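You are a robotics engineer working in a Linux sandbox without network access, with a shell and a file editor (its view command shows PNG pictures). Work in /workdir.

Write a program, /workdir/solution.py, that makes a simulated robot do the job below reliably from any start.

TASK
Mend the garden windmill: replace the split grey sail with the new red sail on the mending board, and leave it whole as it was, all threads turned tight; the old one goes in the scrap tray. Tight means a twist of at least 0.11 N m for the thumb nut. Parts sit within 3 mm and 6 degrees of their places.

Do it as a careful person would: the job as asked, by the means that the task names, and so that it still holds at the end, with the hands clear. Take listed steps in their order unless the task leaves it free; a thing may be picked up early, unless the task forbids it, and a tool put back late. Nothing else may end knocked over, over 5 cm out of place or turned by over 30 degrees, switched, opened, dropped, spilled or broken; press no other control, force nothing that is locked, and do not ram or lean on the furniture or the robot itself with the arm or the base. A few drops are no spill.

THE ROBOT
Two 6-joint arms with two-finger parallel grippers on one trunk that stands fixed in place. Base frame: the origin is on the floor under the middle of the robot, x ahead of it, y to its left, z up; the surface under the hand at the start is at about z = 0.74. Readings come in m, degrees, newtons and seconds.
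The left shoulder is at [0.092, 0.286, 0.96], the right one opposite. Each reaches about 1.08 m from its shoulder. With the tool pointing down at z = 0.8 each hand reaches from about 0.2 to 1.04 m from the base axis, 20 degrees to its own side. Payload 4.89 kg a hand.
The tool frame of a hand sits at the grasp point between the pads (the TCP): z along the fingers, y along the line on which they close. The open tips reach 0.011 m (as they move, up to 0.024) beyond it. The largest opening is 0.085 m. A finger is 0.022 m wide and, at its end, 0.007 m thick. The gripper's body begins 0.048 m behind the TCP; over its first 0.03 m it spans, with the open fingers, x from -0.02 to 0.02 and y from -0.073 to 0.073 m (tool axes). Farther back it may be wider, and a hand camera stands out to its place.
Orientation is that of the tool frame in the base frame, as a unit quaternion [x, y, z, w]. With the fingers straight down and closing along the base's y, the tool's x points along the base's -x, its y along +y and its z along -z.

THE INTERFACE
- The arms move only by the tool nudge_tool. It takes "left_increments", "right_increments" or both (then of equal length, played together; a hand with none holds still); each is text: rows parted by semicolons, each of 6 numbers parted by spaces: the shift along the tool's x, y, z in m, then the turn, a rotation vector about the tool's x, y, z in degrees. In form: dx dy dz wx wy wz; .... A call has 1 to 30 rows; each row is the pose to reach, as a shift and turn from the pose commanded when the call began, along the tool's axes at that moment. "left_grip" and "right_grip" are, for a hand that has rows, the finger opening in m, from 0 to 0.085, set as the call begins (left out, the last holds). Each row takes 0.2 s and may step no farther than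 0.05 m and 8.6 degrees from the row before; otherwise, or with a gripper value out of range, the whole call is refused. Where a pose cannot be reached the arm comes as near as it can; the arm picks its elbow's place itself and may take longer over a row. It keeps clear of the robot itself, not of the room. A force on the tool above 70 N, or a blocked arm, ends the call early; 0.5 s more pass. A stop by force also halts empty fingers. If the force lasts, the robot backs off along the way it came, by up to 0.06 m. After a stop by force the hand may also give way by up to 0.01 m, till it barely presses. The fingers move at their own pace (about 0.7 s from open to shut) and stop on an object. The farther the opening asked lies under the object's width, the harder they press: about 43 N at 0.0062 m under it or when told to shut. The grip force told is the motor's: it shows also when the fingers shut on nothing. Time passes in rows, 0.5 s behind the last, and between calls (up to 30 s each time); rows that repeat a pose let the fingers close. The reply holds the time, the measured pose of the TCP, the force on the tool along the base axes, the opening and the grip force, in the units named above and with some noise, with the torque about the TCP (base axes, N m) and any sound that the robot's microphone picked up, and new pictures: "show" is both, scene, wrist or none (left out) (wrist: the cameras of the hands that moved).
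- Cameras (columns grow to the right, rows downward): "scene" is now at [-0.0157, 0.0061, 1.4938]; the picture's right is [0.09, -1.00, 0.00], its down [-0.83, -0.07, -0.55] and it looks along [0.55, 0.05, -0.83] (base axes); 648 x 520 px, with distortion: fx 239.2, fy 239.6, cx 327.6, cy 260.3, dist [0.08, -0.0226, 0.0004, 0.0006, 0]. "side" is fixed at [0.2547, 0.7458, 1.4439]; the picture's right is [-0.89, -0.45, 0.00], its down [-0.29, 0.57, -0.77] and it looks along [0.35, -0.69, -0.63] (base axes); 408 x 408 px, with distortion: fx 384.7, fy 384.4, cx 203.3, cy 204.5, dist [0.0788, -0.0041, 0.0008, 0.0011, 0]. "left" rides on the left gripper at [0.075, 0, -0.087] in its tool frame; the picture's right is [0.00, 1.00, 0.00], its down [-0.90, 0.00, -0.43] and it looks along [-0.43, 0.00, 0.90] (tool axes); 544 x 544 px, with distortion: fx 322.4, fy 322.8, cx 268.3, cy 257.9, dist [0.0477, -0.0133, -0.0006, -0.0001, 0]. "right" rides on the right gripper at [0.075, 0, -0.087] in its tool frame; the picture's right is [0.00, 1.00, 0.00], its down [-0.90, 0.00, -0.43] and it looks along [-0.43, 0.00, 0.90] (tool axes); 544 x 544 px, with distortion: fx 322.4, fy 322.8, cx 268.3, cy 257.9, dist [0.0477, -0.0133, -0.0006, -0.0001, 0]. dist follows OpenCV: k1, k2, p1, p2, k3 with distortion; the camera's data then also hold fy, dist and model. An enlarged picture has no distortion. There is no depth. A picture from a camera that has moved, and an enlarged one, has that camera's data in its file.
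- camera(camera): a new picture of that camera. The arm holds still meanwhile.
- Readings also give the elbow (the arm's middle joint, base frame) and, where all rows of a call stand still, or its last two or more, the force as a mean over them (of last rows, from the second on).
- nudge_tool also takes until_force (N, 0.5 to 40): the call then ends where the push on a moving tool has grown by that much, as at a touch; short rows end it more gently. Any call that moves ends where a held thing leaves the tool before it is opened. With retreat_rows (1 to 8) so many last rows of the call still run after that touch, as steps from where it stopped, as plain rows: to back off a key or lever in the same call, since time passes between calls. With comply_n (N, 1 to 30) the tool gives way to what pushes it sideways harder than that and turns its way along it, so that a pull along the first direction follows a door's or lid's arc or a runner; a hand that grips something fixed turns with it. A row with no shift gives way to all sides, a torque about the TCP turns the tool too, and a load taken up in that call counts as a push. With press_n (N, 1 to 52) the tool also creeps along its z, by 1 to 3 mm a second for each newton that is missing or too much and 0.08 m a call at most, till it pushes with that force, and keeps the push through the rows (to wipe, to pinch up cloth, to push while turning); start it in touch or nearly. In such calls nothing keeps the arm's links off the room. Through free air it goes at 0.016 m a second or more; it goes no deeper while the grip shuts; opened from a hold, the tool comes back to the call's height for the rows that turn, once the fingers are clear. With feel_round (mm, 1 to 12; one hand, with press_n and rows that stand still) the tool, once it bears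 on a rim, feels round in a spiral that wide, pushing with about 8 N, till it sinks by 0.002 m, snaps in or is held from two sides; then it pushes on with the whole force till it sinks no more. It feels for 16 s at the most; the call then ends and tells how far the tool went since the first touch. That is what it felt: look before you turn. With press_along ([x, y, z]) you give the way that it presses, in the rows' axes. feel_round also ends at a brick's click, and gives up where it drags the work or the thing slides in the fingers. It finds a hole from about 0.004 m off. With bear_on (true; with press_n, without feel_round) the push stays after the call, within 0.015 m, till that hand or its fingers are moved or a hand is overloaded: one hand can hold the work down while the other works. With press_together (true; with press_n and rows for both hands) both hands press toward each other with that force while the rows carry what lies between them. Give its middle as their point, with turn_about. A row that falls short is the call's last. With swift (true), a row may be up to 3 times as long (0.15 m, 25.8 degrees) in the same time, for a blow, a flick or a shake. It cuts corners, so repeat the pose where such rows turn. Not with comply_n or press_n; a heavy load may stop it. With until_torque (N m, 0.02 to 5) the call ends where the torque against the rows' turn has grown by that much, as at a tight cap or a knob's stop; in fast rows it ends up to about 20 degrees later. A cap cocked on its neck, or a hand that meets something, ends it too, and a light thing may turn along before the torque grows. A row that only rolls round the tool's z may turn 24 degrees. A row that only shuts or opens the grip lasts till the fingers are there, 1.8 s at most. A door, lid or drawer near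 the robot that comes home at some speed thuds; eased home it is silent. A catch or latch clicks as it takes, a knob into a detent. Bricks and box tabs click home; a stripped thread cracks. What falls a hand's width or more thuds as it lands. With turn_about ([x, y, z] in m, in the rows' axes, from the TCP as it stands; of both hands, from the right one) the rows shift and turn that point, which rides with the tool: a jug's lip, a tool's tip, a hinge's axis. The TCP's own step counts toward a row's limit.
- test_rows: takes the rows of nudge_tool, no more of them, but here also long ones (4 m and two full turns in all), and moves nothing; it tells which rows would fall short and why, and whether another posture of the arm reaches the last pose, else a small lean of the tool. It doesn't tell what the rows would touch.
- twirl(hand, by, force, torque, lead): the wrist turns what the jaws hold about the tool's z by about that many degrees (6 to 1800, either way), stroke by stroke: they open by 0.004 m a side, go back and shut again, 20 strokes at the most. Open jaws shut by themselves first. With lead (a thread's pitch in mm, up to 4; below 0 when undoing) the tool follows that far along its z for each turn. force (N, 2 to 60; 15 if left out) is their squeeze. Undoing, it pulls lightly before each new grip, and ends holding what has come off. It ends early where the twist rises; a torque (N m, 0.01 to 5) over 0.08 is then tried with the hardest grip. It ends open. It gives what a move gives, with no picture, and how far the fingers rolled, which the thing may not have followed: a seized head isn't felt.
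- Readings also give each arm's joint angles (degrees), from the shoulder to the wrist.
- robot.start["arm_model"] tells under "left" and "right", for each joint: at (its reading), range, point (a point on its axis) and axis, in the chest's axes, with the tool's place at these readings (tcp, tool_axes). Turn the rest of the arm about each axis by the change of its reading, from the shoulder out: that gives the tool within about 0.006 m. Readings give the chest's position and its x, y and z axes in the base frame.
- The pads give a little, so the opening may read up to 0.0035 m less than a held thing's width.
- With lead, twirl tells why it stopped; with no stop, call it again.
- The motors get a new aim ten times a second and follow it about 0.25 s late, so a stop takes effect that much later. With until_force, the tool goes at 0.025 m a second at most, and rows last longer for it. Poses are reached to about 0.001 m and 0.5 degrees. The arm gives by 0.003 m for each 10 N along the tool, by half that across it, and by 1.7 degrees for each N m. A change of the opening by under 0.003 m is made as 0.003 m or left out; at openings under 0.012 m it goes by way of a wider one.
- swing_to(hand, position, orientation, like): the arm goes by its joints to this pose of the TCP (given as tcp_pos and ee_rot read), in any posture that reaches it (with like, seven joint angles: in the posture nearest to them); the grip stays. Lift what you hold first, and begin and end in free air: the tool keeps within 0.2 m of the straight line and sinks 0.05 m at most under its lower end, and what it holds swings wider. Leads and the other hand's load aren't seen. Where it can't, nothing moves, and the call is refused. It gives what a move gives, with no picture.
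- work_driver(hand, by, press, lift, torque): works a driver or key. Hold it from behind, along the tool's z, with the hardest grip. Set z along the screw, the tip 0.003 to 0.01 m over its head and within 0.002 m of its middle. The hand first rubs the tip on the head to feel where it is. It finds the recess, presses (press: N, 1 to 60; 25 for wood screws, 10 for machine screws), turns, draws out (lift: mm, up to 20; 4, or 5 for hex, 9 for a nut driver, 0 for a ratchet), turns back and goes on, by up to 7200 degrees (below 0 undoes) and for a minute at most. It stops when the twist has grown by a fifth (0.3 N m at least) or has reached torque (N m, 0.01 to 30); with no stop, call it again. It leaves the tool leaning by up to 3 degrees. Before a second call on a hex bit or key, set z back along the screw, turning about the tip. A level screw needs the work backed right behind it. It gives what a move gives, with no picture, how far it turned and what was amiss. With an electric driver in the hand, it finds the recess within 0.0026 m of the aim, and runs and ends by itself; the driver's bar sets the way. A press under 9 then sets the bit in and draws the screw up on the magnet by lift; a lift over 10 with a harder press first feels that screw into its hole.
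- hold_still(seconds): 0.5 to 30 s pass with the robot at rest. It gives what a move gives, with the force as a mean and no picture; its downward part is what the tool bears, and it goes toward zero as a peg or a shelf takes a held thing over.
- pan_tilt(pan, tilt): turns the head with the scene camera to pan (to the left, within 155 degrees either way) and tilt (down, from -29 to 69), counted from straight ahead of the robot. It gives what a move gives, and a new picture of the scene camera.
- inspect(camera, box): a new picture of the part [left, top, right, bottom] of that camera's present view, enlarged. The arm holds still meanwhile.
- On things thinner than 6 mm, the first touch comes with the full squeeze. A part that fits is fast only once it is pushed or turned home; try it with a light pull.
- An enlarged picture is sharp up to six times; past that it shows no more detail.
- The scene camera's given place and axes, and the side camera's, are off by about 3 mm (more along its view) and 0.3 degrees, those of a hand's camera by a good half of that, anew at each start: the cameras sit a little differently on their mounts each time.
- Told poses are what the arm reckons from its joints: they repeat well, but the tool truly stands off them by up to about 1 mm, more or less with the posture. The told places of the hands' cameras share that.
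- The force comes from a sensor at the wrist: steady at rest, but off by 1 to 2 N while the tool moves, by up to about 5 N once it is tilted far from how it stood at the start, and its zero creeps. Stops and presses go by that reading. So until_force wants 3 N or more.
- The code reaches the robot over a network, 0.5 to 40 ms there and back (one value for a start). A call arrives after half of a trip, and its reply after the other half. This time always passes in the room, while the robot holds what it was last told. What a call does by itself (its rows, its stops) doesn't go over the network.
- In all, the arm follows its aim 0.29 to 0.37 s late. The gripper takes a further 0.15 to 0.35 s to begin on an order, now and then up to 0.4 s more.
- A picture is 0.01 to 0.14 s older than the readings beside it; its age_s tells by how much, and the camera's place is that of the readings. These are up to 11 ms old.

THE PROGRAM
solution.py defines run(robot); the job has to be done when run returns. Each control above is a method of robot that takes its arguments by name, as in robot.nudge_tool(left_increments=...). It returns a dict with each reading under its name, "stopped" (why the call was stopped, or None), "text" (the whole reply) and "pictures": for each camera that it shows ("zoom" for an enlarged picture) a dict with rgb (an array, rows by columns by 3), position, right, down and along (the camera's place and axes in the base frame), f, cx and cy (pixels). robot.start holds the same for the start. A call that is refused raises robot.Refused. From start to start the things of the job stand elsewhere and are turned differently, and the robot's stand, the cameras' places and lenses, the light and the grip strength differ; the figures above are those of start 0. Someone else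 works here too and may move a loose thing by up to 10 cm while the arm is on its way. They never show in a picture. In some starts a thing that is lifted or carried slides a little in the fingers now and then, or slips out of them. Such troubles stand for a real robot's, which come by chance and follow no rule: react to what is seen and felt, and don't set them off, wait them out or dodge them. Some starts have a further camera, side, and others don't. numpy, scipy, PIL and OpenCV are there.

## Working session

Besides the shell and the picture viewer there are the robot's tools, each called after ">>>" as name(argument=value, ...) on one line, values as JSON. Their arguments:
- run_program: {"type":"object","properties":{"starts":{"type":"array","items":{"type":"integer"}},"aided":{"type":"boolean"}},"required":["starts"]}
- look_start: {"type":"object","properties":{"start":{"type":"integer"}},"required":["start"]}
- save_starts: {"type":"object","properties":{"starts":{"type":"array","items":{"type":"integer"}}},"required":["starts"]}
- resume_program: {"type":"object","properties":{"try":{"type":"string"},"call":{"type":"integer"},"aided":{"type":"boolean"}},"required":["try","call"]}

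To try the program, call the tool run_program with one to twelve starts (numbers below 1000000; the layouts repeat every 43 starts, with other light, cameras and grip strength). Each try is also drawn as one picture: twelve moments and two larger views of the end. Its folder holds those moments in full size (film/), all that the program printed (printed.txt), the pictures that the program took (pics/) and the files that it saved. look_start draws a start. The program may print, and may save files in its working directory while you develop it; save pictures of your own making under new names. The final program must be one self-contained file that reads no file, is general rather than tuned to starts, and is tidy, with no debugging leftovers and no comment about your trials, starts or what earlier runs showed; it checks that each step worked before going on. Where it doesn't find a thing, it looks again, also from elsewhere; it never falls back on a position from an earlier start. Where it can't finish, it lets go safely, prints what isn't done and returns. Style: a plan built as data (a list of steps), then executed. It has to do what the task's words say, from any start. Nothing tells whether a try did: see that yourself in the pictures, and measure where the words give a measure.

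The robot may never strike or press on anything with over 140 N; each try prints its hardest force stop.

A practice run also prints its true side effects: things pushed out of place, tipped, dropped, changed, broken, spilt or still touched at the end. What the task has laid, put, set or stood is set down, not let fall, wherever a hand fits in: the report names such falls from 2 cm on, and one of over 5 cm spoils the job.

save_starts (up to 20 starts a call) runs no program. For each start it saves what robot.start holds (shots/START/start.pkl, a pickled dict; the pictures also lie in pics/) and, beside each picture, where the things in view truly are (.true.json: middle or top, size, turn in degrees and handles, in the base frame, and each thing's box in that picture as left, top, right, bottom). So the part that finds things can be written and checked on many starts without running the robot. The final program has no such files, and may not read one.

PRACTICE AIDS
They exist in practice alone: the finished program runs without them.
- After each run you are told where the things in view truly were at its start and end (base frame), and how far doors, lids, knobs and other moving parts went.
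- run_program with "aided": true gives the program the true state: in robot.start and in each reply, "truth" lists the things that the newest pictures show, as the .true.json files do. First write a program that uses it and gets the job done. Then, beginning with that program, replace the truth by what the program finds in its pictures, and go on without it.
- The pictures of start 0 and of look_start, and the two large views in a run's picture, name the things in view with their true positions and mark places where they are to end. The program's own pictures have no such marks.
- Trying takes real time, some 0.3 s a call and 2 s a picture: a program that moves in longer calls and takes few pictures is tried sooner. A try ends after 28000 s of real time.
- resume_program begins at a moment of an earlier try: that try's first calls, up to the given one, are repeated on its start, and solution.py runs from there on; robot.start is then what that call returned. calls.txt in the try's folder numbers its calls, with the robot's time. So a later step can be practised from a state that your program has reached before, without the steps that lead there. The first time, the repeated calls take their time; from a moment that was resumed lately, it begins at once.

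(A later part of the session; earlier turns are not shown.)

```bash
cd /workdir && sed -n '/#385 /,$p' runs/014_start0/log.txt | grep -v -E "TEXT|<- recognise" | sed 's/STOP stopped in row \([0-9]*\).*/STOP \1/' | cut -c1-135 | head -40; sed -n '/#225 /,/#237 /p' runs/014_start0/log.txt | grep -v -E "TEXT|<- recognise" | sed 's/STOP stopped in row \([0-9]*\).*/STOP \1/' | cut -c1-150
```

```text
  #385 t666 nudge l r12 {'until_torque': 0.06} p [511.1 169.2 878.5] f [ 0.1 -1.1  0.5] mz -0.11 g 29.6 j6 9.9 STOP 9
  #386 t667 hold_ l r1 {'seconds': 0.5} p [511.1 169.2 878.5] f [ 0.25 -0.84  0.14] mz -0.1 g 29.6 j6 9.9  
  #387 t668 hold_ l r1 {'seconds': 0.5} p [511.1 169.2 878.5] f [ 0.31 -0.83  0.15] mz -0.1 g 29.6 j6 9.9  
  #388 t669 hold_ l r1 {'seconds': 0.5} p [511.1 169.2 878.5] f [ 0.31 -0.8   0.09] mz -0.1 g 29.6 j6 9.9  
  #389 t670 nudge l r2  p [511.  169.2 878.5] f [ 0.4 -1.4  0.7] mz 0.11 g 29.6 j6 6.1  
  #390 t671 hold_ l r1 {'seconds': 0.5} p [511.  169.2 878.5] f [ 0.52 -1.23  0.74] mz 0.1 g 29.6 j6 6.1  
  #391 t672 hold_ l r1 {'seconds': 0.5} p [511.  169.2 878.5] f [ 0.49 -1.2   0.74] mz 0.09 g 29.6 j6 6.1  
  #392 t673 hold_ l r1 {'seconds': 0.5} p [511.  169.2 878.5] f [ 0.44 -1.22  0.76] mz 0.09 g 29.6 j6 6.0  
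  #393 t674 nudge l r2  p [510.9 169.2 878.4] f [ 0.  -1.2  0.1] mz 0.15 g 29.6 j6 2.3  
  #394 t675 hold_ l r1 {'seconds': 0.5} p [510.9 169.2 878.4] f [ 0.06 -1.06 -0.22] mz 0.14 g 29.6 j6 2.3  
  #395 t676 hold_ l r1 {'seconds': 0.5} p [510.9 169.2 878.4] f [ 0.09 -1.06 -0.21] mz 0.11 g 29.6 j6 2.3  
  #396 t677 hold_ l r1 {'seconds': 0.5} p [510.9 169.2 878.4] f [ 0.03 -1.06 -0.2 ] mz 0.11 g 29.6 j6 2.3  
  #397 t678 nudge l r2  p [510.8 169.2 878.4] f [ 0.1 -0.9  0.1] mz 0.18 g 29.6 j6 -1.6  
  #398 t679 hold_ l r1 {'seconds': 0.5} p [510.8 169.2 878.4] f [ 0.31 -0.87 -0.09] mz 0.18 g 29.6 j6 -1.6  
  #399 t680 hold_ l r1 {'seconds': 0.5} p [510.8 169.2 878.4] f [ 0.28 -0.86 -0.13] mz 0.14 g 29.6 j6 -1.6  
  #400 t681 hold_ l r1 {'seconds': 0.5} p [510.8 169.2 878.4] f [ 0.22 -0.85 -0.07] mz 0.13 g 29.6 j6 -1.6  
  #401 t682 nudge l r2  p [510.8 169.2 878.4] f [-0.1 -0.7  0.7] mz 0.18 g 29.6 j6 -5.8  
  #402 t683 hold_ l r1 {'seconds': 0.5} p [510.8 169.2 878.4] f [-0.04 -0.69  0.75] mz 0.17 g 29.6 j6 -5.8  
  #403 t684 hold_ l r1 {'seconds': 0.5} p [510.7 169.2 878.4] f [-0.08 -0.68  0.79] mz 0.14 g 29.6 j6 -5.8  
  #404 t685 hold_ l r1 {'seconds': 0.5} p [510.7 169.2 878.4] f [-0.15 -0.73  0.75] mz 0.12 g 29.6 j6 -5.8  
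  #405 t686 nudge l r2  p [510.8 169.3 878.5] f [ 0.  -1.   0.7] mz 0.44 g 29.6 j6 -9.2  
  #406 t687 hold_ l r1 {'seconds': 0.5} p [510.7 169.3 878.5] f [-0.29 -1.31  0.74] mz 0.45 g 29.6 j6 -9.3  
  #407 t688 hold_ l r1 {'seconds': 0.5} p [510.7 169.3 878.5] f [-0.38 -1.27  0.77] mz 0.44 g 29.6 j6 -9.3  
  #408 t689 hold_ l r1 {'seconds': 0.5} p [510.7 169.3 878.5] f [-0.41 -1.24  0.8 ] mz 0.43 g 29.6 j6 -9.3  
  #409 t691 nudge l r3 {'grip': 0.0416} p [511.4 169.3 878.7] f [ 0.41 -1.11  0.54] mz -0.02 g 41.4 j6 -9.8  
  #410 t693 nudge l r7  p [511.6 169.5 924.1] f [ 0.1 -0.5  0.8] mz -0.03 g 41.4 j6 -9.8  
STEP clear the hands call 410 clock 693.0 real 641
  #411 t696 nudge l r13  p [ 469.9  549.9 1079.7] f [ 1.2 -0.3  0.3] mz -0.02 g 41.4 j6 -35.9  
END clock 696.2 real 643
  #225 t411 nudge l r14  p [601.4 160.3 907.8] f [ 0.2 -0.6  0.4] mz 0.0 g 21.5 j6 56.7  
     agree 0.92 [226] <- recheck
    SET windmill <- recheck [510.28 169.47 798.79] [-134.7    0.     0. ] err [ 0.28  0.47 -1.21] d [-0.02  0.2   0.  ] 
  #227 t413 nudge l r7  p [510.6 170.1 898.4] f [ 1.8 -1.1  0.7] mz 0.01 g 21.5 j6 57.5  
     agree 0.91 [228] <- see_held
    SET green bead <- see_held [510.15 169.43 877.88] [-178.    -0.1    0. ] err [ 0.15 -0.57 -1.12] d [-0.11 -0.29 -0.11] inhand [ 0.98 -0.05 27.52] 
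  #229 t415 nudge l r3  p [510.8 170.  889.5] f [0.6 0.  1. ] mz 0.0 g 21.5 j6 55.9  
  #230 t418 nudge l r23 {'until_force': 4.0} p [511.2 170.  875.7] f [ 0.9 -0.9  1. ] mz 0.0 g 21.5 j6 55.9 STOP 13
  #231 t420 nudge l r6  p [510.7 170.  898.1] f [ 0.9 -1.   0. ] mz -0.02 g 21.5 j6 55.9  
     agree 0.82 [232] <- see_held
    SET green bead <- see_held [510.15 169.66 877.54] [-179.5    0.     0.1] err [ 0.15 -0.34 -1.46] d [-0.07  0.31 -0.03] inhand [ 0.82  0.23 27.55] 
  #233 t421 nudge l r3  p [510.6 170.2 889. ] f [ 0.7 -0.3  0. ] mz 0.0 g 21.5 j6 55.3  
  #234 t426 nudge l r23 {'until_force': 4.0} p [510.6 170.2 862.3] f [ 1.  -0.5  0.7] mz 0.0 g 21.5 j6 55.4 STOP 21
    SET green bead <- release [510.05 169.87 841.74] [180.    0.    0.1] err [ 0.05 -0.13 -1.26] d [0. 0. 0.] 
  #235 t427 nudge l r3 {'grip': 0.034} p [510.5 170.2 862.3] f [ 0.98 -0.28 -0.04] mz 0.0 g 34.4 j6 55.4  
  #236 t429 nudge l r7  p [510.1 170.1 907.4] f [ 0.8 -0.8  0.5] mz -0.01 g 34.4 j6 55.4  
     agree 0.93 [237] <- recheck
    SET windmill <- recheck [510.08 169.56 798.79] [-133.5    0.     0. ] err [ 0.08  0.56 -1.21] d [-0.21  0.09  0.  ] 
    SET green bead <- mount [509.88 169.74 843.3 ] [178.9   0.1  -0.1] err [-0.12 -0.26 -0.7 ] d [-0.17 -0.11  1.55] 
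     agree 0.70 [238] <- mount
    SET green bead <- mount [510.08 169.56 842.79] [-133.5    0.     0. ] err [ 0.08 -0.44 -1.21] d [ 0.19 -0.19 -0.51] 
STEP start the thumb nut on its thread call 238 clock 429.3 real 256
  #239 t433 nudge l r10 {'grip': 0.0416} p [600.  337.7 822.1] f [ 0.9 -1.2  0. ] mz 0.01 g 41.4 j6 16.9  
     agree 0.94 [240] <- recheck
    SET thumb nut <- recheck [600.94 337.94 758.55] [-0.3 -0.   0.3] err [-0.06 -0.06 -1.45] d [ 0.66 -0.15  0.  ] 
  #241 t434 nudge l r3  p [601.2 337.6 799.8] f [ 0.5 -1.1  0.5] mz -0.01 g 41.4 j6 16.9  
  #242 t436 nudge l r6 {'until_force': 6} p [600.6 338.5 777.7] f [ 0.5 -0.4  0.5] mz 0.0 g 41.4 j6 16.8  
  #243 t438 nudge l r3 {'grip': 0.0231} p [600.7 338.5 777.7] f [ 0.7  -0.95  0.58] mz 0.01 g 29.6 j6 16.3  
    SET thumb nut <- seize [600.69 338.57 758.86] [-0.7  0.   0.2] err [ 0.69  0.57 -2.14] d [-0.26  0.62  0.31] inhand [ 0.    0.   27.44] [ -0.    0
  #244 t440 nudge l r5  p [600.7 338.5 777.7] f [ 0.68 -1.05  0.54] mz 0.01 g 29.6 j6 16.3  
  #245 t442 nudge l r5  p [600.7 338.4 781.8] f [ 0.84 -1.18  0.28] mz -0.01 g 29.6 j6 16.3  
  #246 t443 nudge l r5  p [600.7 338.4 788. ] f [ 0.52 -1.22 -0.75] mz -0.03 g 29.6 j6 16.3  
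  #247 t445 nudge l r4  p [600.8 338.4 778.2] f [ 1.2  -0.52 -0.06] mz 0.0 g 29.6 j6 16.3  
  #248 t446 nudge l r5  p [600.8 338.4 778.1] f [ 1.15 -0.45  0.13] mz 0.01 g 29.6 j6 16.3  
  #249 t448 nudge l r5  p [600.7 338.4 781.9] f [ 0.5  -0.82 -0.33] mz -0.01 g 29.6 j6 16.3  
  #250 t450 nudge l r5  p [600.6 338.6 787. ] f [ 0.39 -1.18 -0.73] mz -0.02 g 29.6 j6 16.3  
  #251 t452 nudge l r7  p [600.6 338.5 818. ] f [ 0.2 -1.7 -0.4] mz -0.03 g 29.6 j6 16.3  
     agree 0.83 [252] <- see_held
    SET thumb nut <- see_held [600.52 338.4  799.63] [-0.8  0.3  0.8] err [ 0.52  0.4  -1.37] d [-0.1  -0.08  0.47] inhand [ 0.12 -0.04 26.97] [  0.7 
  #253 t456 nudge l r20  p [549.4 252.6 907.7] f [ 1.4 -0.5 -0.4] mz -0.01 g 29.2 j6 118.0  
     agree 0.87 [254] <- recheck
    SET windmill <- recheck [510.22 169.9  798.79] [-134.9    0.     0. ] err [ 0.22  0.9  -1.21] d [0.14 0.34 0.  ] 
  #255 t459 nudge l r7  p [510.1 169.8 897.9] f [ 1.  -1.1  0.7] mz -0.01 g 29.2 j6 126.9  
     agree 0.96 [256] <- see_held
    SET thumb nut <- see_held [510.06 169.79 882.17] [90.4 -0.3 -0.1] err [ 0.06 -0.21 -1.83] d [-0.28  0.06  2.64] inhand [-0.04  0.18 24.33] [  0.2 
  #257 t460 nudge l r3  p [511.1 170.1 885.8] f [ 0.7 -1.   0.7] mz 0.01 g 29.2 j6 126.9  
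  #258 t462 nudge l r8 {'until_force': 4.0} p [510.6 170.1 881.3] f [-0.5 -1.5  0.7] mz -0.04 g 29.2 j6 126.6 STOP 5
  #259 t463 nudge l r2  p [510.6 170.1 881.2] f [-0.3 -1.4  2.9] mz -0.04 g 29.2 j6 126.6  
  #260 t466 nudge l r14  p [510.4 169.9 880.4] f [-0.4 -0.1  4. ] mz 0.01 g 29.2 j6 -153.7  
  #261 t467 hold_ l r1 {'seconds': 0.5} p [510.4 169.9 880.4] f [-0.33 -0.81  3.75] mz 0.0 g 29.2 j6 -153.7  
  #262 t469 nudge l r5  p [510.3 170.1 881.5] f [ 0.3   0.18 -2.08] mz -0.05 g 29.2 j6 -153.5  
  #263 t470 nudge l r4  p [510.3 169.6 880.4] f [ 0.7 -1.3  1.6] mz -0.02 g 29.2 j6 -153.4  
    SET thumb nut <- release [510.42 169.46 864.67] [170.2   0.2   0.2] err [-0.58 -0.54 -1.33] d [0. 0. 0.] 
  #264 t472 nudge l r3 {'grip': 0.0416} p [510.4 169.9 879.6] f [ 0.92 -0.42  0.92] mz 0.0 g 41.1 j6 -153.4  
  #265 t474 nudge l r7  p [510.1 169.9 924.5] f [ 0.8 -0.3  0.3] mz -0.01 g 41.1 j6 -153.4  
STEP turn the thumb nut tight call 265 clock 474.0 real 316
  #266 t481 nudge l r30 {'grip': 0.0416} p [509.9 170.1 927.4] f [ 0.1 -0.5  0.2] mz -0.01 g 41.1 j6 77.2  
  #267 t484 nudge l r13 {'grip': 0.0416} p [510.2 170.  929.1] f [ 1.  -1.4  0.6] mz -0.02 g 41.1 j6 161.7  
     agree 0.86 [268] <- recheck
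    SET windmill <- recheck [511.39 169.61 798.79] [-134.6    0.     0. ] err [ 0.39 -0.39 -1.21] d [ 1.17 -0.29  0.  ] 
     agree 0.72 [268] <- <lambda>
     agree 0.72 [268] <- <lambda>
     agree 0.72 [268] <- <lambda>
     agree 0.72 [268] <- reach_nut
    SET thumb nut <- reach_nut [511.39 169.61 865.75] [169.9   0.   -0. ] err [ 0.39 -0.39 -0.25] d [-0.   -0.    1.08] 
  #269 t485 nudge l r2  p [511.6 169.1 929.1] f [ 1.  -0.9  0.3] mz -0.01 g 41.1 j6 161.2  
  #270 t486 nudge l r3  p [511.6 170.  906.8] f [ 0.3 -0.9  0.7] mz 0.01 g 41.1 j6 161.1  
  #271 t488 nudge l r6 {'until_force': 6} p [511.6 170.1 884.7] f [ 1.2 -1.1  0.6] mz -0.01 g 41.1 j6 161.1  
  #272 t489 hold_ l r1 {'seconds': 0.5} p [511.6 170.1 884.9] f [ 1.13 -0.88  0.52] mz 0.01 g 41.1 j6 161.1  
  #273 t492 nudge l r3 {'grip': 0.0231} p [511.4 169.9 885. ] f [ 0.87 -1.28  0.55] mz -0.03 g 29.6 j6 161.5  
  #274 t495 nudge l r12 {'until_torque': 0.06} p [511.4 170.1 884.2] f [-2.   0.5  0.4] mz 0.0 g 29.6 j6 -64.0  
  #275 t497 nudge l r3 {'grip': 0.0416} p [511.7 169.2 883.3] f [ 0.18 -0.25  1.27] mz -0.01 g 41.4 j6 -63.6  
  #276 t500 nudge l r12  p [511.6 169.5 883.7] f [ 0.5 -1.3  0.4] mz -0.02 g 41.4 j6 161.5  
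  #277 t501 hold_ l r1 {'seconds': 0.5} p [511.6 169.5 883.7] f [ 0.62 -1.29  0.49] mz -0.01 g 41.4 j6 161.3  
  #278 t503 nudge l r3 {'grip': 0.0231} p [511.5 169.5 883.8] f [ 0.39 -1.4   0.67] mz -0.01 g 29.6 j6 161.3  
  #279 t506 nudge l r12 {'until_torque': 0.06} p [511.4 169.2 883.6] f [-0.8 -0.5  0.8] mz -0.02 g 29.6 j6 84.3 STOP 7
  #280 t506 hold_ l r1 {'seconds': 0.5} p [511.2 169.2 883.6] f [-0.39 -0.25  0.81] mz -0.01 g 29.6 j6 84.4  
  #281 t508 hold_ l r1 {'seconds': 0.5} p [511.3 169.2 883.6] f [-0.3  -0.23  0.77] mz -0.01 g 29.6 j6 84.4  
  #282 t508 hold_ l r1 {'seconds': 0.5} p [511.3 169.2 883.6] f [-0.29 -0.22  0.78] mz -0.01 g 29.6 j6 84.4  
  #283 t510 nudge l r2  p [511.  169.3 883.8] f [ 0.4 -0.4 -0.3] mz 0.0 g 29.6 j6 80.7  
  #284 t511 hold_ l r1 {'seconds': 0.5} p [511.1 169.3 883.8] f [ 0.57 -0.48 -0.24] mz 0.0 g 29.6 j6 80.7  
  #285 t512 hold_ l r1 {'seconds': 0.5} p [511.  169.3 883.8] f [ 0.51 -0.45 -0.2 ] mz 0.0 g 29.6 j6 80.7  
  #286 t513 hold_ l r1 {'seconds': 0.5} p [511.  169.3 883.8] f [ 0.57 -0.5  -0.22] mz 0.0 g 29.6 j6 80.7  
  #287 t514 nudge l r2  p [510.9 169.4 883.7] f [-0.1 -1.3  0.6] mz 0.01 g 29.6 j6 76.7  
  #288 t515 hold_ l r1 {'seconds': 0.5} p [510.9 169.4 883.7] f [ 0.02 -1.09  0.59] mz 0.0 g 29.6 j6 76.7  
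  #289 t516 hold_ l r1 {'seconds': 0.5} p [510.9 169.4 883.7] f [ 0.   -1.14  0.65] mz -0.01 g 29.6 j6 76.7  
  #290 t517 hold_ l r1 {'seconds': 0.5} p [510.9 169.4 883.7] f [-0.03 -1.14  0.61] mz 0.0 g 29.6 j6 76.7  
  #291 t518 nudge l r2  p [510.8 169.4 883.7] f [0.6 0.2 0.4] mz 0.02 g 29.6 j6 72.7  
  #292 t519 hold_ l r1 {'seconds': 0.5} p [510.8 169.4 883.7] f [0.56 0.3  0.44] mz 0.01 g 29.6 j6 72.7  
  #293 t520 hold_ l r1 {'seconds': 0.5} p [510.8 169.4 883.7] f [0.53 0.29 0.47] mz 0.01 g 29.6 j6 72.7  
  #294 t521 hold_ l r1 {'seconds': 0.5} p [510.8 169.4 883.7] f [0.53 0.31 0.42] mz 0.01 g 29.6 j6 72.7  
  #295 t522 nudge l r2  p [510.7 169.4 883.7] f [ 0.7 -1.2  1.1] mz 0.02 g 29.6 j6 68.6  
  #296 t523 hold_ l r1 {'seconds': 0.5} p [510.7 169.4 883.7] f [ 0.6  -1.04  1.07] mz 0.01 g 29.6 j6 68.6  
  #297 t524 hold_ l r1 {'seconds': 0.5} p [510.7 169.4 883.7] f [ 0.57 -1.02  1.09] mz 0.0 g 29.6 j6 68.6  
  #298 t525 hold_ l r1 {'seconds': 0.5} p [510.7 169.4 883.7] f [ 0.57 -1.07  1.12] mz 0.0 g 29.6 j6 68.6  
  #299 t526 nudge l r2  p [511.3 169.4 883.8] f [-0.6 -0.8 -0.2] mz 0.0 g 29.6 j6 64.5  
  #300 t527 hold_ l r1 {'seconds': 0.5} p [510.9 169.4 883.7] f [-0.1  -0.61 -0.4 ] mz 0.0 g 29.6 j6 64.5  
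  #301 t528 hold_ l r1 {'seconds': 0.5} p [511.  169.4 883.7] f [-0.1  -0.53 -0.41] mz -0.01 g 29.6 j6 64.5  
  #302 t529 hold_ l r1 {'seconds': 0.5} p [511.  169.4 883.7] f [-0.08 -0.52 -0.41] mz -0.01 g 29.6 j6 64.5  
  #303 t530 nudge l r2  p [510.8 169.5 883.7] f [ 0.7 -0.5  0.4] mz 0.01 g 29.6 j6 60.4  
  #304 t531 hold_ l r1 {'seconds': 0.5} p [510.8 169.5 883.7] f [ 0.43 -0.45  0.41] mz 0.0 g 29.6 j6 60.4  
  #305 t532 hold_ l r1 {'seconds': 0.5} p [510.8 169.4 883.7] f [ 0.4  -0.48  0.39] mz 0.0 g 29.6 j6 60.4  
  #306 t533 hold_ l r1 {'seconds': 0.5} p [510.8 169.4 883.7] f [ 0.38 -0.5   0.42] mz 0.0 g 29.6 j6 60.4  
  #307 t534 nudge l r2  p [510.7 169.5 883.7] f [ 0.6 -0.1  0.7] mz 0.01 g 29.6 j6 56.8  
  #308 t535 hold_ l r1 {'seconds': 0.5} p [510.7 169.5 883.7] f [ 0.41 -0.22  0.66] mz 0.0 g 29.6 j6 56.8  
  #309 t536 hold_ l r1 {'seconds': 0.5} p [510.7 169.5 883.7] f [ 0.44 -0.19  0.61] mz -0.01 g 29.6 j6 56.8  
  #310 t537 hold_ l r1 {'seconds': 0.5} p [510.7 169.5 883.7] f [ 0.42 -0.23  0.64] mz 0.0 g 29.6 j6 56.8  
  #311 t538 nudge l r2  p [511.1 169.5 883.7] f [ 0.  -1.2  0. ] mz 0.01 g 29.6 j6 52.5  
  #312 t539 hold_ l r1 {'seconds': 0.5} p [511.  169.5 883.7] f [ 0.14 -0.85 -0.06] mz 0.01 g 29.6 j6 52.5  
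  #313 t540 hold_ l r1 {'seconds': 0.5} p [511.  169.5 883.7] f [ 0.09 -0.76 -0.08] mz 0.0 g 29.6 j6 52.5  
  #314 t541 hold_ l r1 {'seconds': 0.5} p [511.  169.5 883.7] f [ 0.13 -0.81 -0.09] mz 0.0 g 29.6 j6 52.5  
  #315 t542 nudge l r2  p [510.9 169.5 883.7] f [ 0.7 -0.4  0.4] mz 0.02 g 29.6 j6 48.8  
  #316 t543 hold_ l r1 {'seconds': 0.5} p [510.8 169.5 883.7] f [ 0.41 -0.34  0.54] mz 0.0 g 29.6 j6 48.8  
  #317 t544 hold_ l r1 {'seconds': 0.5} p [510.8 169.5 883.7] f [ 0.41 -0.34  0.52] mz 0.01 g 29.6 j6 48.8  
  #318 t545 hold_ l r1 {'seconds': 0.5} p [510.8 169.5 883.7] f [ 0.39 -0.35  0.47] mz 0.01 g 29.6 j6 48.8  
  #319 t546 nudge l r2  p [510.7 169.6 883.6] f [ 0.4 -0.5  0. ] mz 0.0 g 29.6 j6 44.5  
  #320 t547 hold_ l r1 {'seconds': 0.5} p [510.7 169.6 883.6] f [ 0.55 -0.66 -0.03] mz 0.0 g 29.6 j6 44.5  
  #321 t548 hold_ l r1 {'seconds': 0.5} p [510.7 169.6 883.6] f [ 0.56 -0.61 -0.03] mz 0.0 g 29.6 j6 44.5  
  #322 t550 hold_ l r1 {'seconds': 0.5} p [510.7 169.6 883.6] f [ 0.54 -0.64 -0.05] mz -0.01 g 29.6 j6 44.5  
  #323 t550 nudge l r2  p [511.3 169.6 883.7] f [-0.4 -0.9  1.3] mz 0.01 g 29.6 j6 40.6  
  #324 t552 hold_ l r1 {'seconds': 0.5} p [511.  169.6 883.7] f [ 0.03 -0.76  0.38] mz 0.0 g 29.6 j6 40.6  
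  #325 t552 hold_ l r1 {'seconds': 0.5} p [511.  169.6 883.7] f [ 0.06 -0.68  0.4 ] mz 0.0 g 29.6 j6 40.6  
  #326 t554 hold_ l r1 {'seconds': 0.5} p [511.  169.6 883.7] f [ 0.06 -0.73  0.4 ] mz 0.0 g 29.6 j6 40.6  
  #327 t555 nudge l r2  p [510.9 169.6 883.6] f [ 0.5 -0.4 -0.3] mz 0.02 g 29.6 j6 36.6  
  #328 t556 hold_ l r1 {'seconds': 0.5} p [510.8 169.6 883.6] f [ 0.4  -0.74  0.09] mz 0.01 g 29.6 j6 36.6  
  #329 t557 hold_ l r1 {'seconds': 0.5} p [510.8 169.6 883.6] f [ 0.35 -0.74  0.15] mz 0.01 g 29.6 j6 36.6  
  #330 t558 hold_ l r1 {'seconds': 0.5} p [510.8 169.6 883.6] f [ 0.4  -0.76  0.15] mz 0.0 g 29.6 j6 36.6  
  #331 t559 nudge l r2  p [510.7 169.7 883.6] f [ 0.8 -0.9 -0.1] mz 0.01 g 29.6 j6 32.7  
  #332 t560 hold_ l r1 {'seconds': 0.5} p [510.7 169.7 883.6] f [ 0.33 -0.91  0.23] mz 0.0 g 29.6 j6 32.7  
  #333 t561 hold_ l r1 {'seconds': 0.5} p [510.7 169.7 883.6] f [ 0.31 -0.85  0.19] mz 0.0 g 29.6 j6 32.7  
  #334 t562 hold_ l r1 {'seconds': 0.5} p [510.7 169.7 883.6] f [ 0.33 -0.89  0.2 ] mz 0.0 g 29.6 j6 32.7  
  #335 t563 nudge l r2  p [510.6 169.7 883.6] f [ 0.1 -1.   0. ] mz 0.01 g 29.6 j6 28.5  
  #336 t564 hold_ l r1 {'seconds': 0.5} p [510.6 169.7 883.6] f [ 0.2  -0.64 -0.18] mz -0.01 g 29.6 j6 28.5  
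  #337 t565 hold_ l r1 {'seconds': 0.5} p [510.6 169.7 883.6] f [ 0.19 -0.62 -0.18] mz -0.01 g 29.6 j6 28.5  
  #338 t566 hold_ l r1 {'seconds': 0.5} p [510.6 169.7 883.6] f [ 0.19 -0.67 -0.21] mz -0.01 g 29.6 j6 28.5  
  #339 t567 nudge l r2  p [510.9 169.7 883.6] f [ 0.3 -1.3  0.1] mz 0.0 g 29.6 j6 24.6  
  #340 t568 hold_ l r1 {'seconds': 0.5} p [510.8 169.7 883.6] f [ 0.27 -1.67 -0.05] mz 0.0 g 29.6 j6 24.6  
  #341 t569 hold_ l r1 {'seconds': 0.5} p [510.8 169.7 883.6] f [ 0.25 -1.65 -0.1 ] mz 0.0 g 29.6 j6 24.6  
  #342 t570 hold_ l r1 {'seconds': 0.5} p [510.8 169.7 883.6] f [ 0.27 -1.67 -0.09] mz 0.0 g 29.6 j6 24.6  
  #343 t571 nudge l r2  p [510.7 169.8 883.6] f [ 0.9 -1.5  0. ] mz 0.01 g 29.6 j6 20.4  
TROUBLE Trouble('the nut does not get tight')
  #344 t572 hold_ l r1 {'seconds': 0.5} p [510.7 169.8 883.6] f [ 0.75 -1.44  0.12] mz 0.01 g 29.6 j6 20.4  
  #345 t574 nudge l r3 {'grip': 0.0356} p [510.8 168.8 883.5] f [ 0.92 -0.73 -0.17] mz 0.0 g 35.5 j6 20.5  
  #346 t575 nudge l r6  p [510.9 168.5 913.9] f [ 0.2 -0.8 -0.2] mz -0.02 g 35.5 j6 20.5  
  #347 t576 hold_ l r1 {'seconds': 0.5} p [510.9 168.4 913.8] f [ 0.16 -0.79 -0.36] mz -0.01 g 35.5 j6 20.5  
STEP turn the thumb nut tight call 347 clock 576.5 real 469
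  #348 t581 nudge l r20 {'grip': 0.0416} p [511.8 169.  927.9] f [ 0.9 -0.6  0.1] mz -0.01 g 41.4 j6 155.0  
     agree 0.87 [349] <- recheck
    SET windmill <- recheck [511.39 169.15 798.79] [-134.6    0.     0. ] err [ 0.39  0.15 -1.21] d [ 0.   -0.46  0.  ] 
     agree 0.73 [349] <- <lambda>
     agree 0.73 [349] <- <lambda>
     agree 0.73 [349] <- <lambda>
     agree 0.73 [349] <- reach_nut
    SET thumb nut <- reach_nut [511.39 169.15 864.48] [163.6   0.   -0. ] err [ 0.39  0.15 -0.52] d [-0. -0.  0.] 
  #350 t582 nudge l r2  p [511.8 168.9 927.9] f [ 0.8 -0.5  0.2] mz -0.02 g 41.4 j6 155.2  
  #351 t584 nudge l r3  p [511.  169.6 905.2] f [ 0.9 -1.2  0.5] mz -0.01 g 41.4 j6 155.1  
  #352 t586 nudge l r6 {'until_force': 6} p [511.4 169.2 883.5] f [ 1.8 -0.6  0.6] mz 0.0 g 41.4 j6 154.9  
  #353 t587 hold_ l r1 {'seconds': 0.5} p [511.4 169.2 883.5] f [ 1.49 -0.57  0.73] mz 0.01 g 41.4 j6 155.0  
  #354 t588 nudge l r3 {'grip': 0.0231} p [511.4 169.2 883.5] f [ 1.5  -0.55  0.8 ] mz 0.0 g 29.6 j6 154.9  
  #355 t592 nudge l r12 {'until_torque': 0.06} p [511.3 169.8 883. ] f [-0.7  1.4  1.2] mz 0.02 g 29.6 j6 -70.1  
  #356 t593 nudge l r3 {'grip': 0.0416} p [511.6 168.8 883.1] f [0.25 0.15 0.83] mz -0.01 g 41.4 j6 -69.5  
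  #357 t596 nudge l r12  p [511.9 169.  883.1] f [ 1.   0.2 -0.5] mz -0.01 g 41.4 j6 155.3  
  #358 t598 hold_ l r1 {'seconds': 0.5} p [512.  168.9 883.2] f [ 0.79  0.27 -0.63] mz -0.01 g 41.4 j6 155.1  
  #359 t600 nudge l r3 {'grip': 0.0231} p [511.8 168.8 883.1] f [ 0.51  0.19 -0.57] mz -0.01 g 29.6 j6 155.1  
  #360 t604 nudge l r12 {'until_torque': 0.06} p [511.  169.8 882.2] f [-1.   1.7  0.5] mz 0.03 g 29.6 j6 -69.9  
  #361 t606 nudge l r3 {'grip': 0.0416} p [511.5 168.8 881.6] f [-0.21 -0.19  0.2 ] mz 0.0 g 41.4 j6 -69.7  
  #362 t608 nudge l r12  p [511.5 168.9 881.6] f [ 0.7 -1.2 -0.1] mz 0.0 g 41.4 j6 155.5  
  #363 t610 hold_ l r1 {'seconds': 0.5} p [511.5 168.8 881.6] f [ 0.78 -1.44  0.05] mz -0.01 g 41.4 j6 155.3  
  #364 t612 nudge l r3 {'grip': 0.0231} p [511.4 168.7 881.7] f [ 0.45 -1.56  0.02] mz -0.02 g 29.6 j6 155.3  
  #365 t617 nudge l r12 {'until_torque': 0.06} p [511.  169.4 881.2] f [-1.6  2.3  0.9] mz 0.01 g 29.6 j6 -69.6  
  #366 t619 nudge l r3 {'grip': 0.0416} p [511.9 169.4 881. ] f [-0.47 -0.57  0.7 ] mz -0.01 g 41.4 j6 -69.8  
  #367 t622 nudge l r12  p [511.9 169.2 880.9] f [ 1.8 -0.1  1.1] mz -0.01 g 41.4 j6 155.4  
  #368 t623 hold_ l r1 {'seconds': 0.5} p [511.9 169.1 880.9] f [ 1.39 -0.1   1.02] mz 0.0 g 41.4 j6 155.2  
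  #369 t625 nudge l r3 {'grip': 0.0231} p [511.7 169.  880.9] f [ 0.88 -0.33  1.11] mz -0.01 g 29.6 j6 155.2  
  #370 t629 nudge l r12 {'until_torque': 0.06} p [511.4 169.6 880.1] f [-3.8  3.4  1.5] mz 0.02 g 29.6 j6 -70.1  
  #371 t631 nudge l r3 {'grip': 0.0416} p [511.3 169.6 880.1] f [-0.19  0.24  0.38] mz -0.01 g 41.4 j6 -70.3  
  #372 t634 nudge l r12  p [511.9 168.6 880.3] f [-0.3 -0.9  0.4] mz 0.0 g 41.4 j6 155.5  
  #373 t635 hold_ l r1 {'seconds': 0.5} p [511.8 168.6 880.3] f [-0.27 -0.88  0.33] mz 0.0 g 41.4 j6 155.3  
  #374 t637 nudge l r3 {'grip': 0.0231} p [511.7 168.5 880.4] f [-0.54 -0.94  0.6 ] mz 0.0 g 29.6 j6 155.2  
  #375 t642 nudge l r12 {'until_torque': 0.06} p [511.3 169.4 879.6] f [-1.5  1.6  1.2] mz 0.02 g 29.6 j6 -70.0  
  #376 t644 nudge l r3 {'grip': 0.0416} p [511.5 168.7 879.7] f [ 0.11 -0.23  0.23] mz -0.01 g 41.4 j6 -69.9  
  #377 t647 nudge l r12  p [511.7 168.9 879.6] f [ 1.3 -0.8  1.6] mz -0.01 g 41.4 j6 155.4  
  #378 t648 hold_ l r1 {'seconds': 0.5} p [511.7 169.  879.6] f [ 1.41 -0.85  1.44] mz -0.01 g 41.4 j6 155.1  
  #379 t650 nudge l r3 {'grip': 0.0231} p [511.5 168.9 879.6] f [ 0.85 -0.93  1.12] mz -0.01 g 29.6 j6 155.1  
  #380 t654 nudge l r12 {'until_torque': 0.06} p [511.  169.3 878.7] f [-0.7  3.5  1.3] mz 0.01 g 29.6 j6 -70.0  
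  #381 t656 nudge l r3 {'grip': 0.0416} p [511.4 169.3 878.9] f [ 0.16 -0.07  0.21] mz 0.01 g 41.4 j6 -69.9  
  #382 t658 nudge l r12  p [511.3 169.4 878.7] f [ 0.6 -0.7  0.6] mz 0.0 g 41.4 j6 155.5  
  #383 t660 hold_ l r1 {'seconds': 0.5} p [511.3 169.4 878.7] f [ 0.38 -0.67  0.69] mz 0.0 g 41.4 j6 155.3  
  #384 t662 nudge l r3 {'grip': 0.0231} p [511.1 169.2 878.8] f [ 0.03 -0.89  0.83] mz -0.01 g 29.6 j6 155.2  
  #385 t666 nudge l r12 {'until_torque': 0.06} p [511.1 169.2 878.5] f [ 0.1 -1.1  0.5] mz -0.11 g 29.6 j6 9.9 STOP 9
  #386 t667 hold_ l r1 {'seconds': 0.5} p [511.1 169.2 878.5] f [ 0.25 -0.84  0.14] mz -0.1 g 29.6 j6 9.9  
  #387 t668 hold_ l r1 {'seconds': 0.5} p [511.1 169.2 878.5] f [ 0.31 -0.83  0.15] mz -0.1 g 29.6 j6 9.9  
  #388 t669 hold_ l r1 {'seconds': 0.5} p [511.1 169.2 878.5] f [ 0.31 -0.8   0.09] mz -0.1 g 29.6 j6 9.9  
  #389 t670 nudge l r2  p [511.  169.2 878.5] f [ 0.4 -1.4  0.7] mz 0.11 g 29.6 j6 6.1  
  #390 t671 hold_ l r1 {'seconds': 0.5} p [511.  169.2 878.5] f [ 0.52 -1.23  0.74] mz 0.1 g 29.6 j6 6.1  
  #391 t672 hold_ l r1 {'seconds': 0.5} p [511.  169.2 878.5] f [ 0.49 -1.2   0.74] mz 0.09 g 29.6 j6 6.1  
  #392 t673 hold_ l r1 {'seconds': 0.5} p [511.  169.2 878.5] f [ 0.44 -1.22  0.76] mz 0.09 g 29.6 j6 6.0  
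  #393 t674 nudge l r2  p [510.9 169.2 878.4] f [ 0.  -1.2  0.1] mz 0.15 g 29.6 j6 2.3  
  #394 t675 hold_ l r1 {'seconds': 0.5} p [510.9 169.2 878.4] f [ 0.06 -1.06 -0.22] mz 0.14 g 29.6 j6 2.3  
  #395 t676 hold_ l r1 {'seconds': 0.5} p [510.9 169.2 878.4] f [ 0.09 -1.06 -0.21] mz 0.11 g 29.6 j6 2.3  
  #396 t677 hold_ l r1 {'seconds': 0.5} p [510.9 169.2 878.4] f [ 0.03 -1.06 -0.2 ] mz 0.11 g 29.6 j6 2.3  
  #397 t678 nudge l r2  p [510.8 169.2 878.4] f [ 0.1 -0.9  0.1] mz 0.18 g 29.6 j6 -1.6  
  #398 t679 hold_ l r1 {'seconds': 0.5} p [510.8 169.2 878.4] f [ 0.31 -0.87 -0.09] mz 0.18 g 29.6 j6 -1.6  
  #399 t680 hold_ l r1 {'seconds': 0.5} p [510.8 169.2 878.4] f [ 0.28 -0.86 -0.13] mz 0.14 g 29.6 j6 -1.6  
  #400 t681 hold_ l r1 {'seconds': 0.5} p [510.8 169.2 878.4] f [ 0.22 -0.85 -0.07] mz 0.13 g 29.6 j6 -1.6  
  #401 t682 nudge l r2  p [510.8 169.2 878.4] f [-0.1 -0.7  0.7] mz 0.18 g 29.6 j6 -5.8  
  #402 t683 hold_ l r1 {'seconds': 0.5} p [510.8 169.2 878.4] f [-0.04 -0.69  0.75] mz 0.17 g 29.6 j6 -5.8  
  #403 t684 hold_ l r1 {'seconds': 0.5} p [510.7 169.2 878.4] f [-0.08 -0.68  0.79] mz 0.14 g 29.6 j6 -5.8  
  #404 t685 hold_ l r1 {'seconds': 0.5} p [510.7 169.2 878.4] f [-0.15 -0.73  0.75] mz 0.12 g 29.6 j6 -5.8  
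  #405 t686 nudge l r2  p [510.8 169.3 878.5] f [ 0.  -1.   0.7] mz 0.44 g 29.6 j6 -9.2  
  #406 t687 hold_ l r1 {'seconds': 0.5} p [510.7 169.3 878.5] f [-0.29 -1.31  0.74] mz 0.45 g 29.6 j6 -9.3  
  #407 t688 hold_ l r1 {'seconds': 0.5} p [510.7 169.3 878.5] f [-0.38 -1.27  0.77] mz 0.44 g 29.6 j6 -9.3  
  #408 t689 hold_ l r1 {'seconds': 0.5} p [510.7 169.3 878.5] f [-0.41 -1.24  0.8 ] mz 0.43 g 29.6 j6 -9.3  
  #409 t691 nudge l r3 {'grip': 0.0416} p [511.4 169.3 878.7] f [ 0.41 -1.11  0.54] mz -0.02 g 41.4 j6 -9.8  
  #410 t693 nudge l r7  p [511.6 169.5 924.1] f [ 0.1 -0.5  0.8] mz -0.03 g 41.4 j6 -9.8  
STEP clear the hands call 410 clock 693.0 real 641
  #411 t696 nudge l r13  p [ 469.9  549.9 1079.7] f [ 1.2 -0.3  0.3] mz -0.02 g 41.4 j6 -35.9  
END clock 696.2 real 643
```

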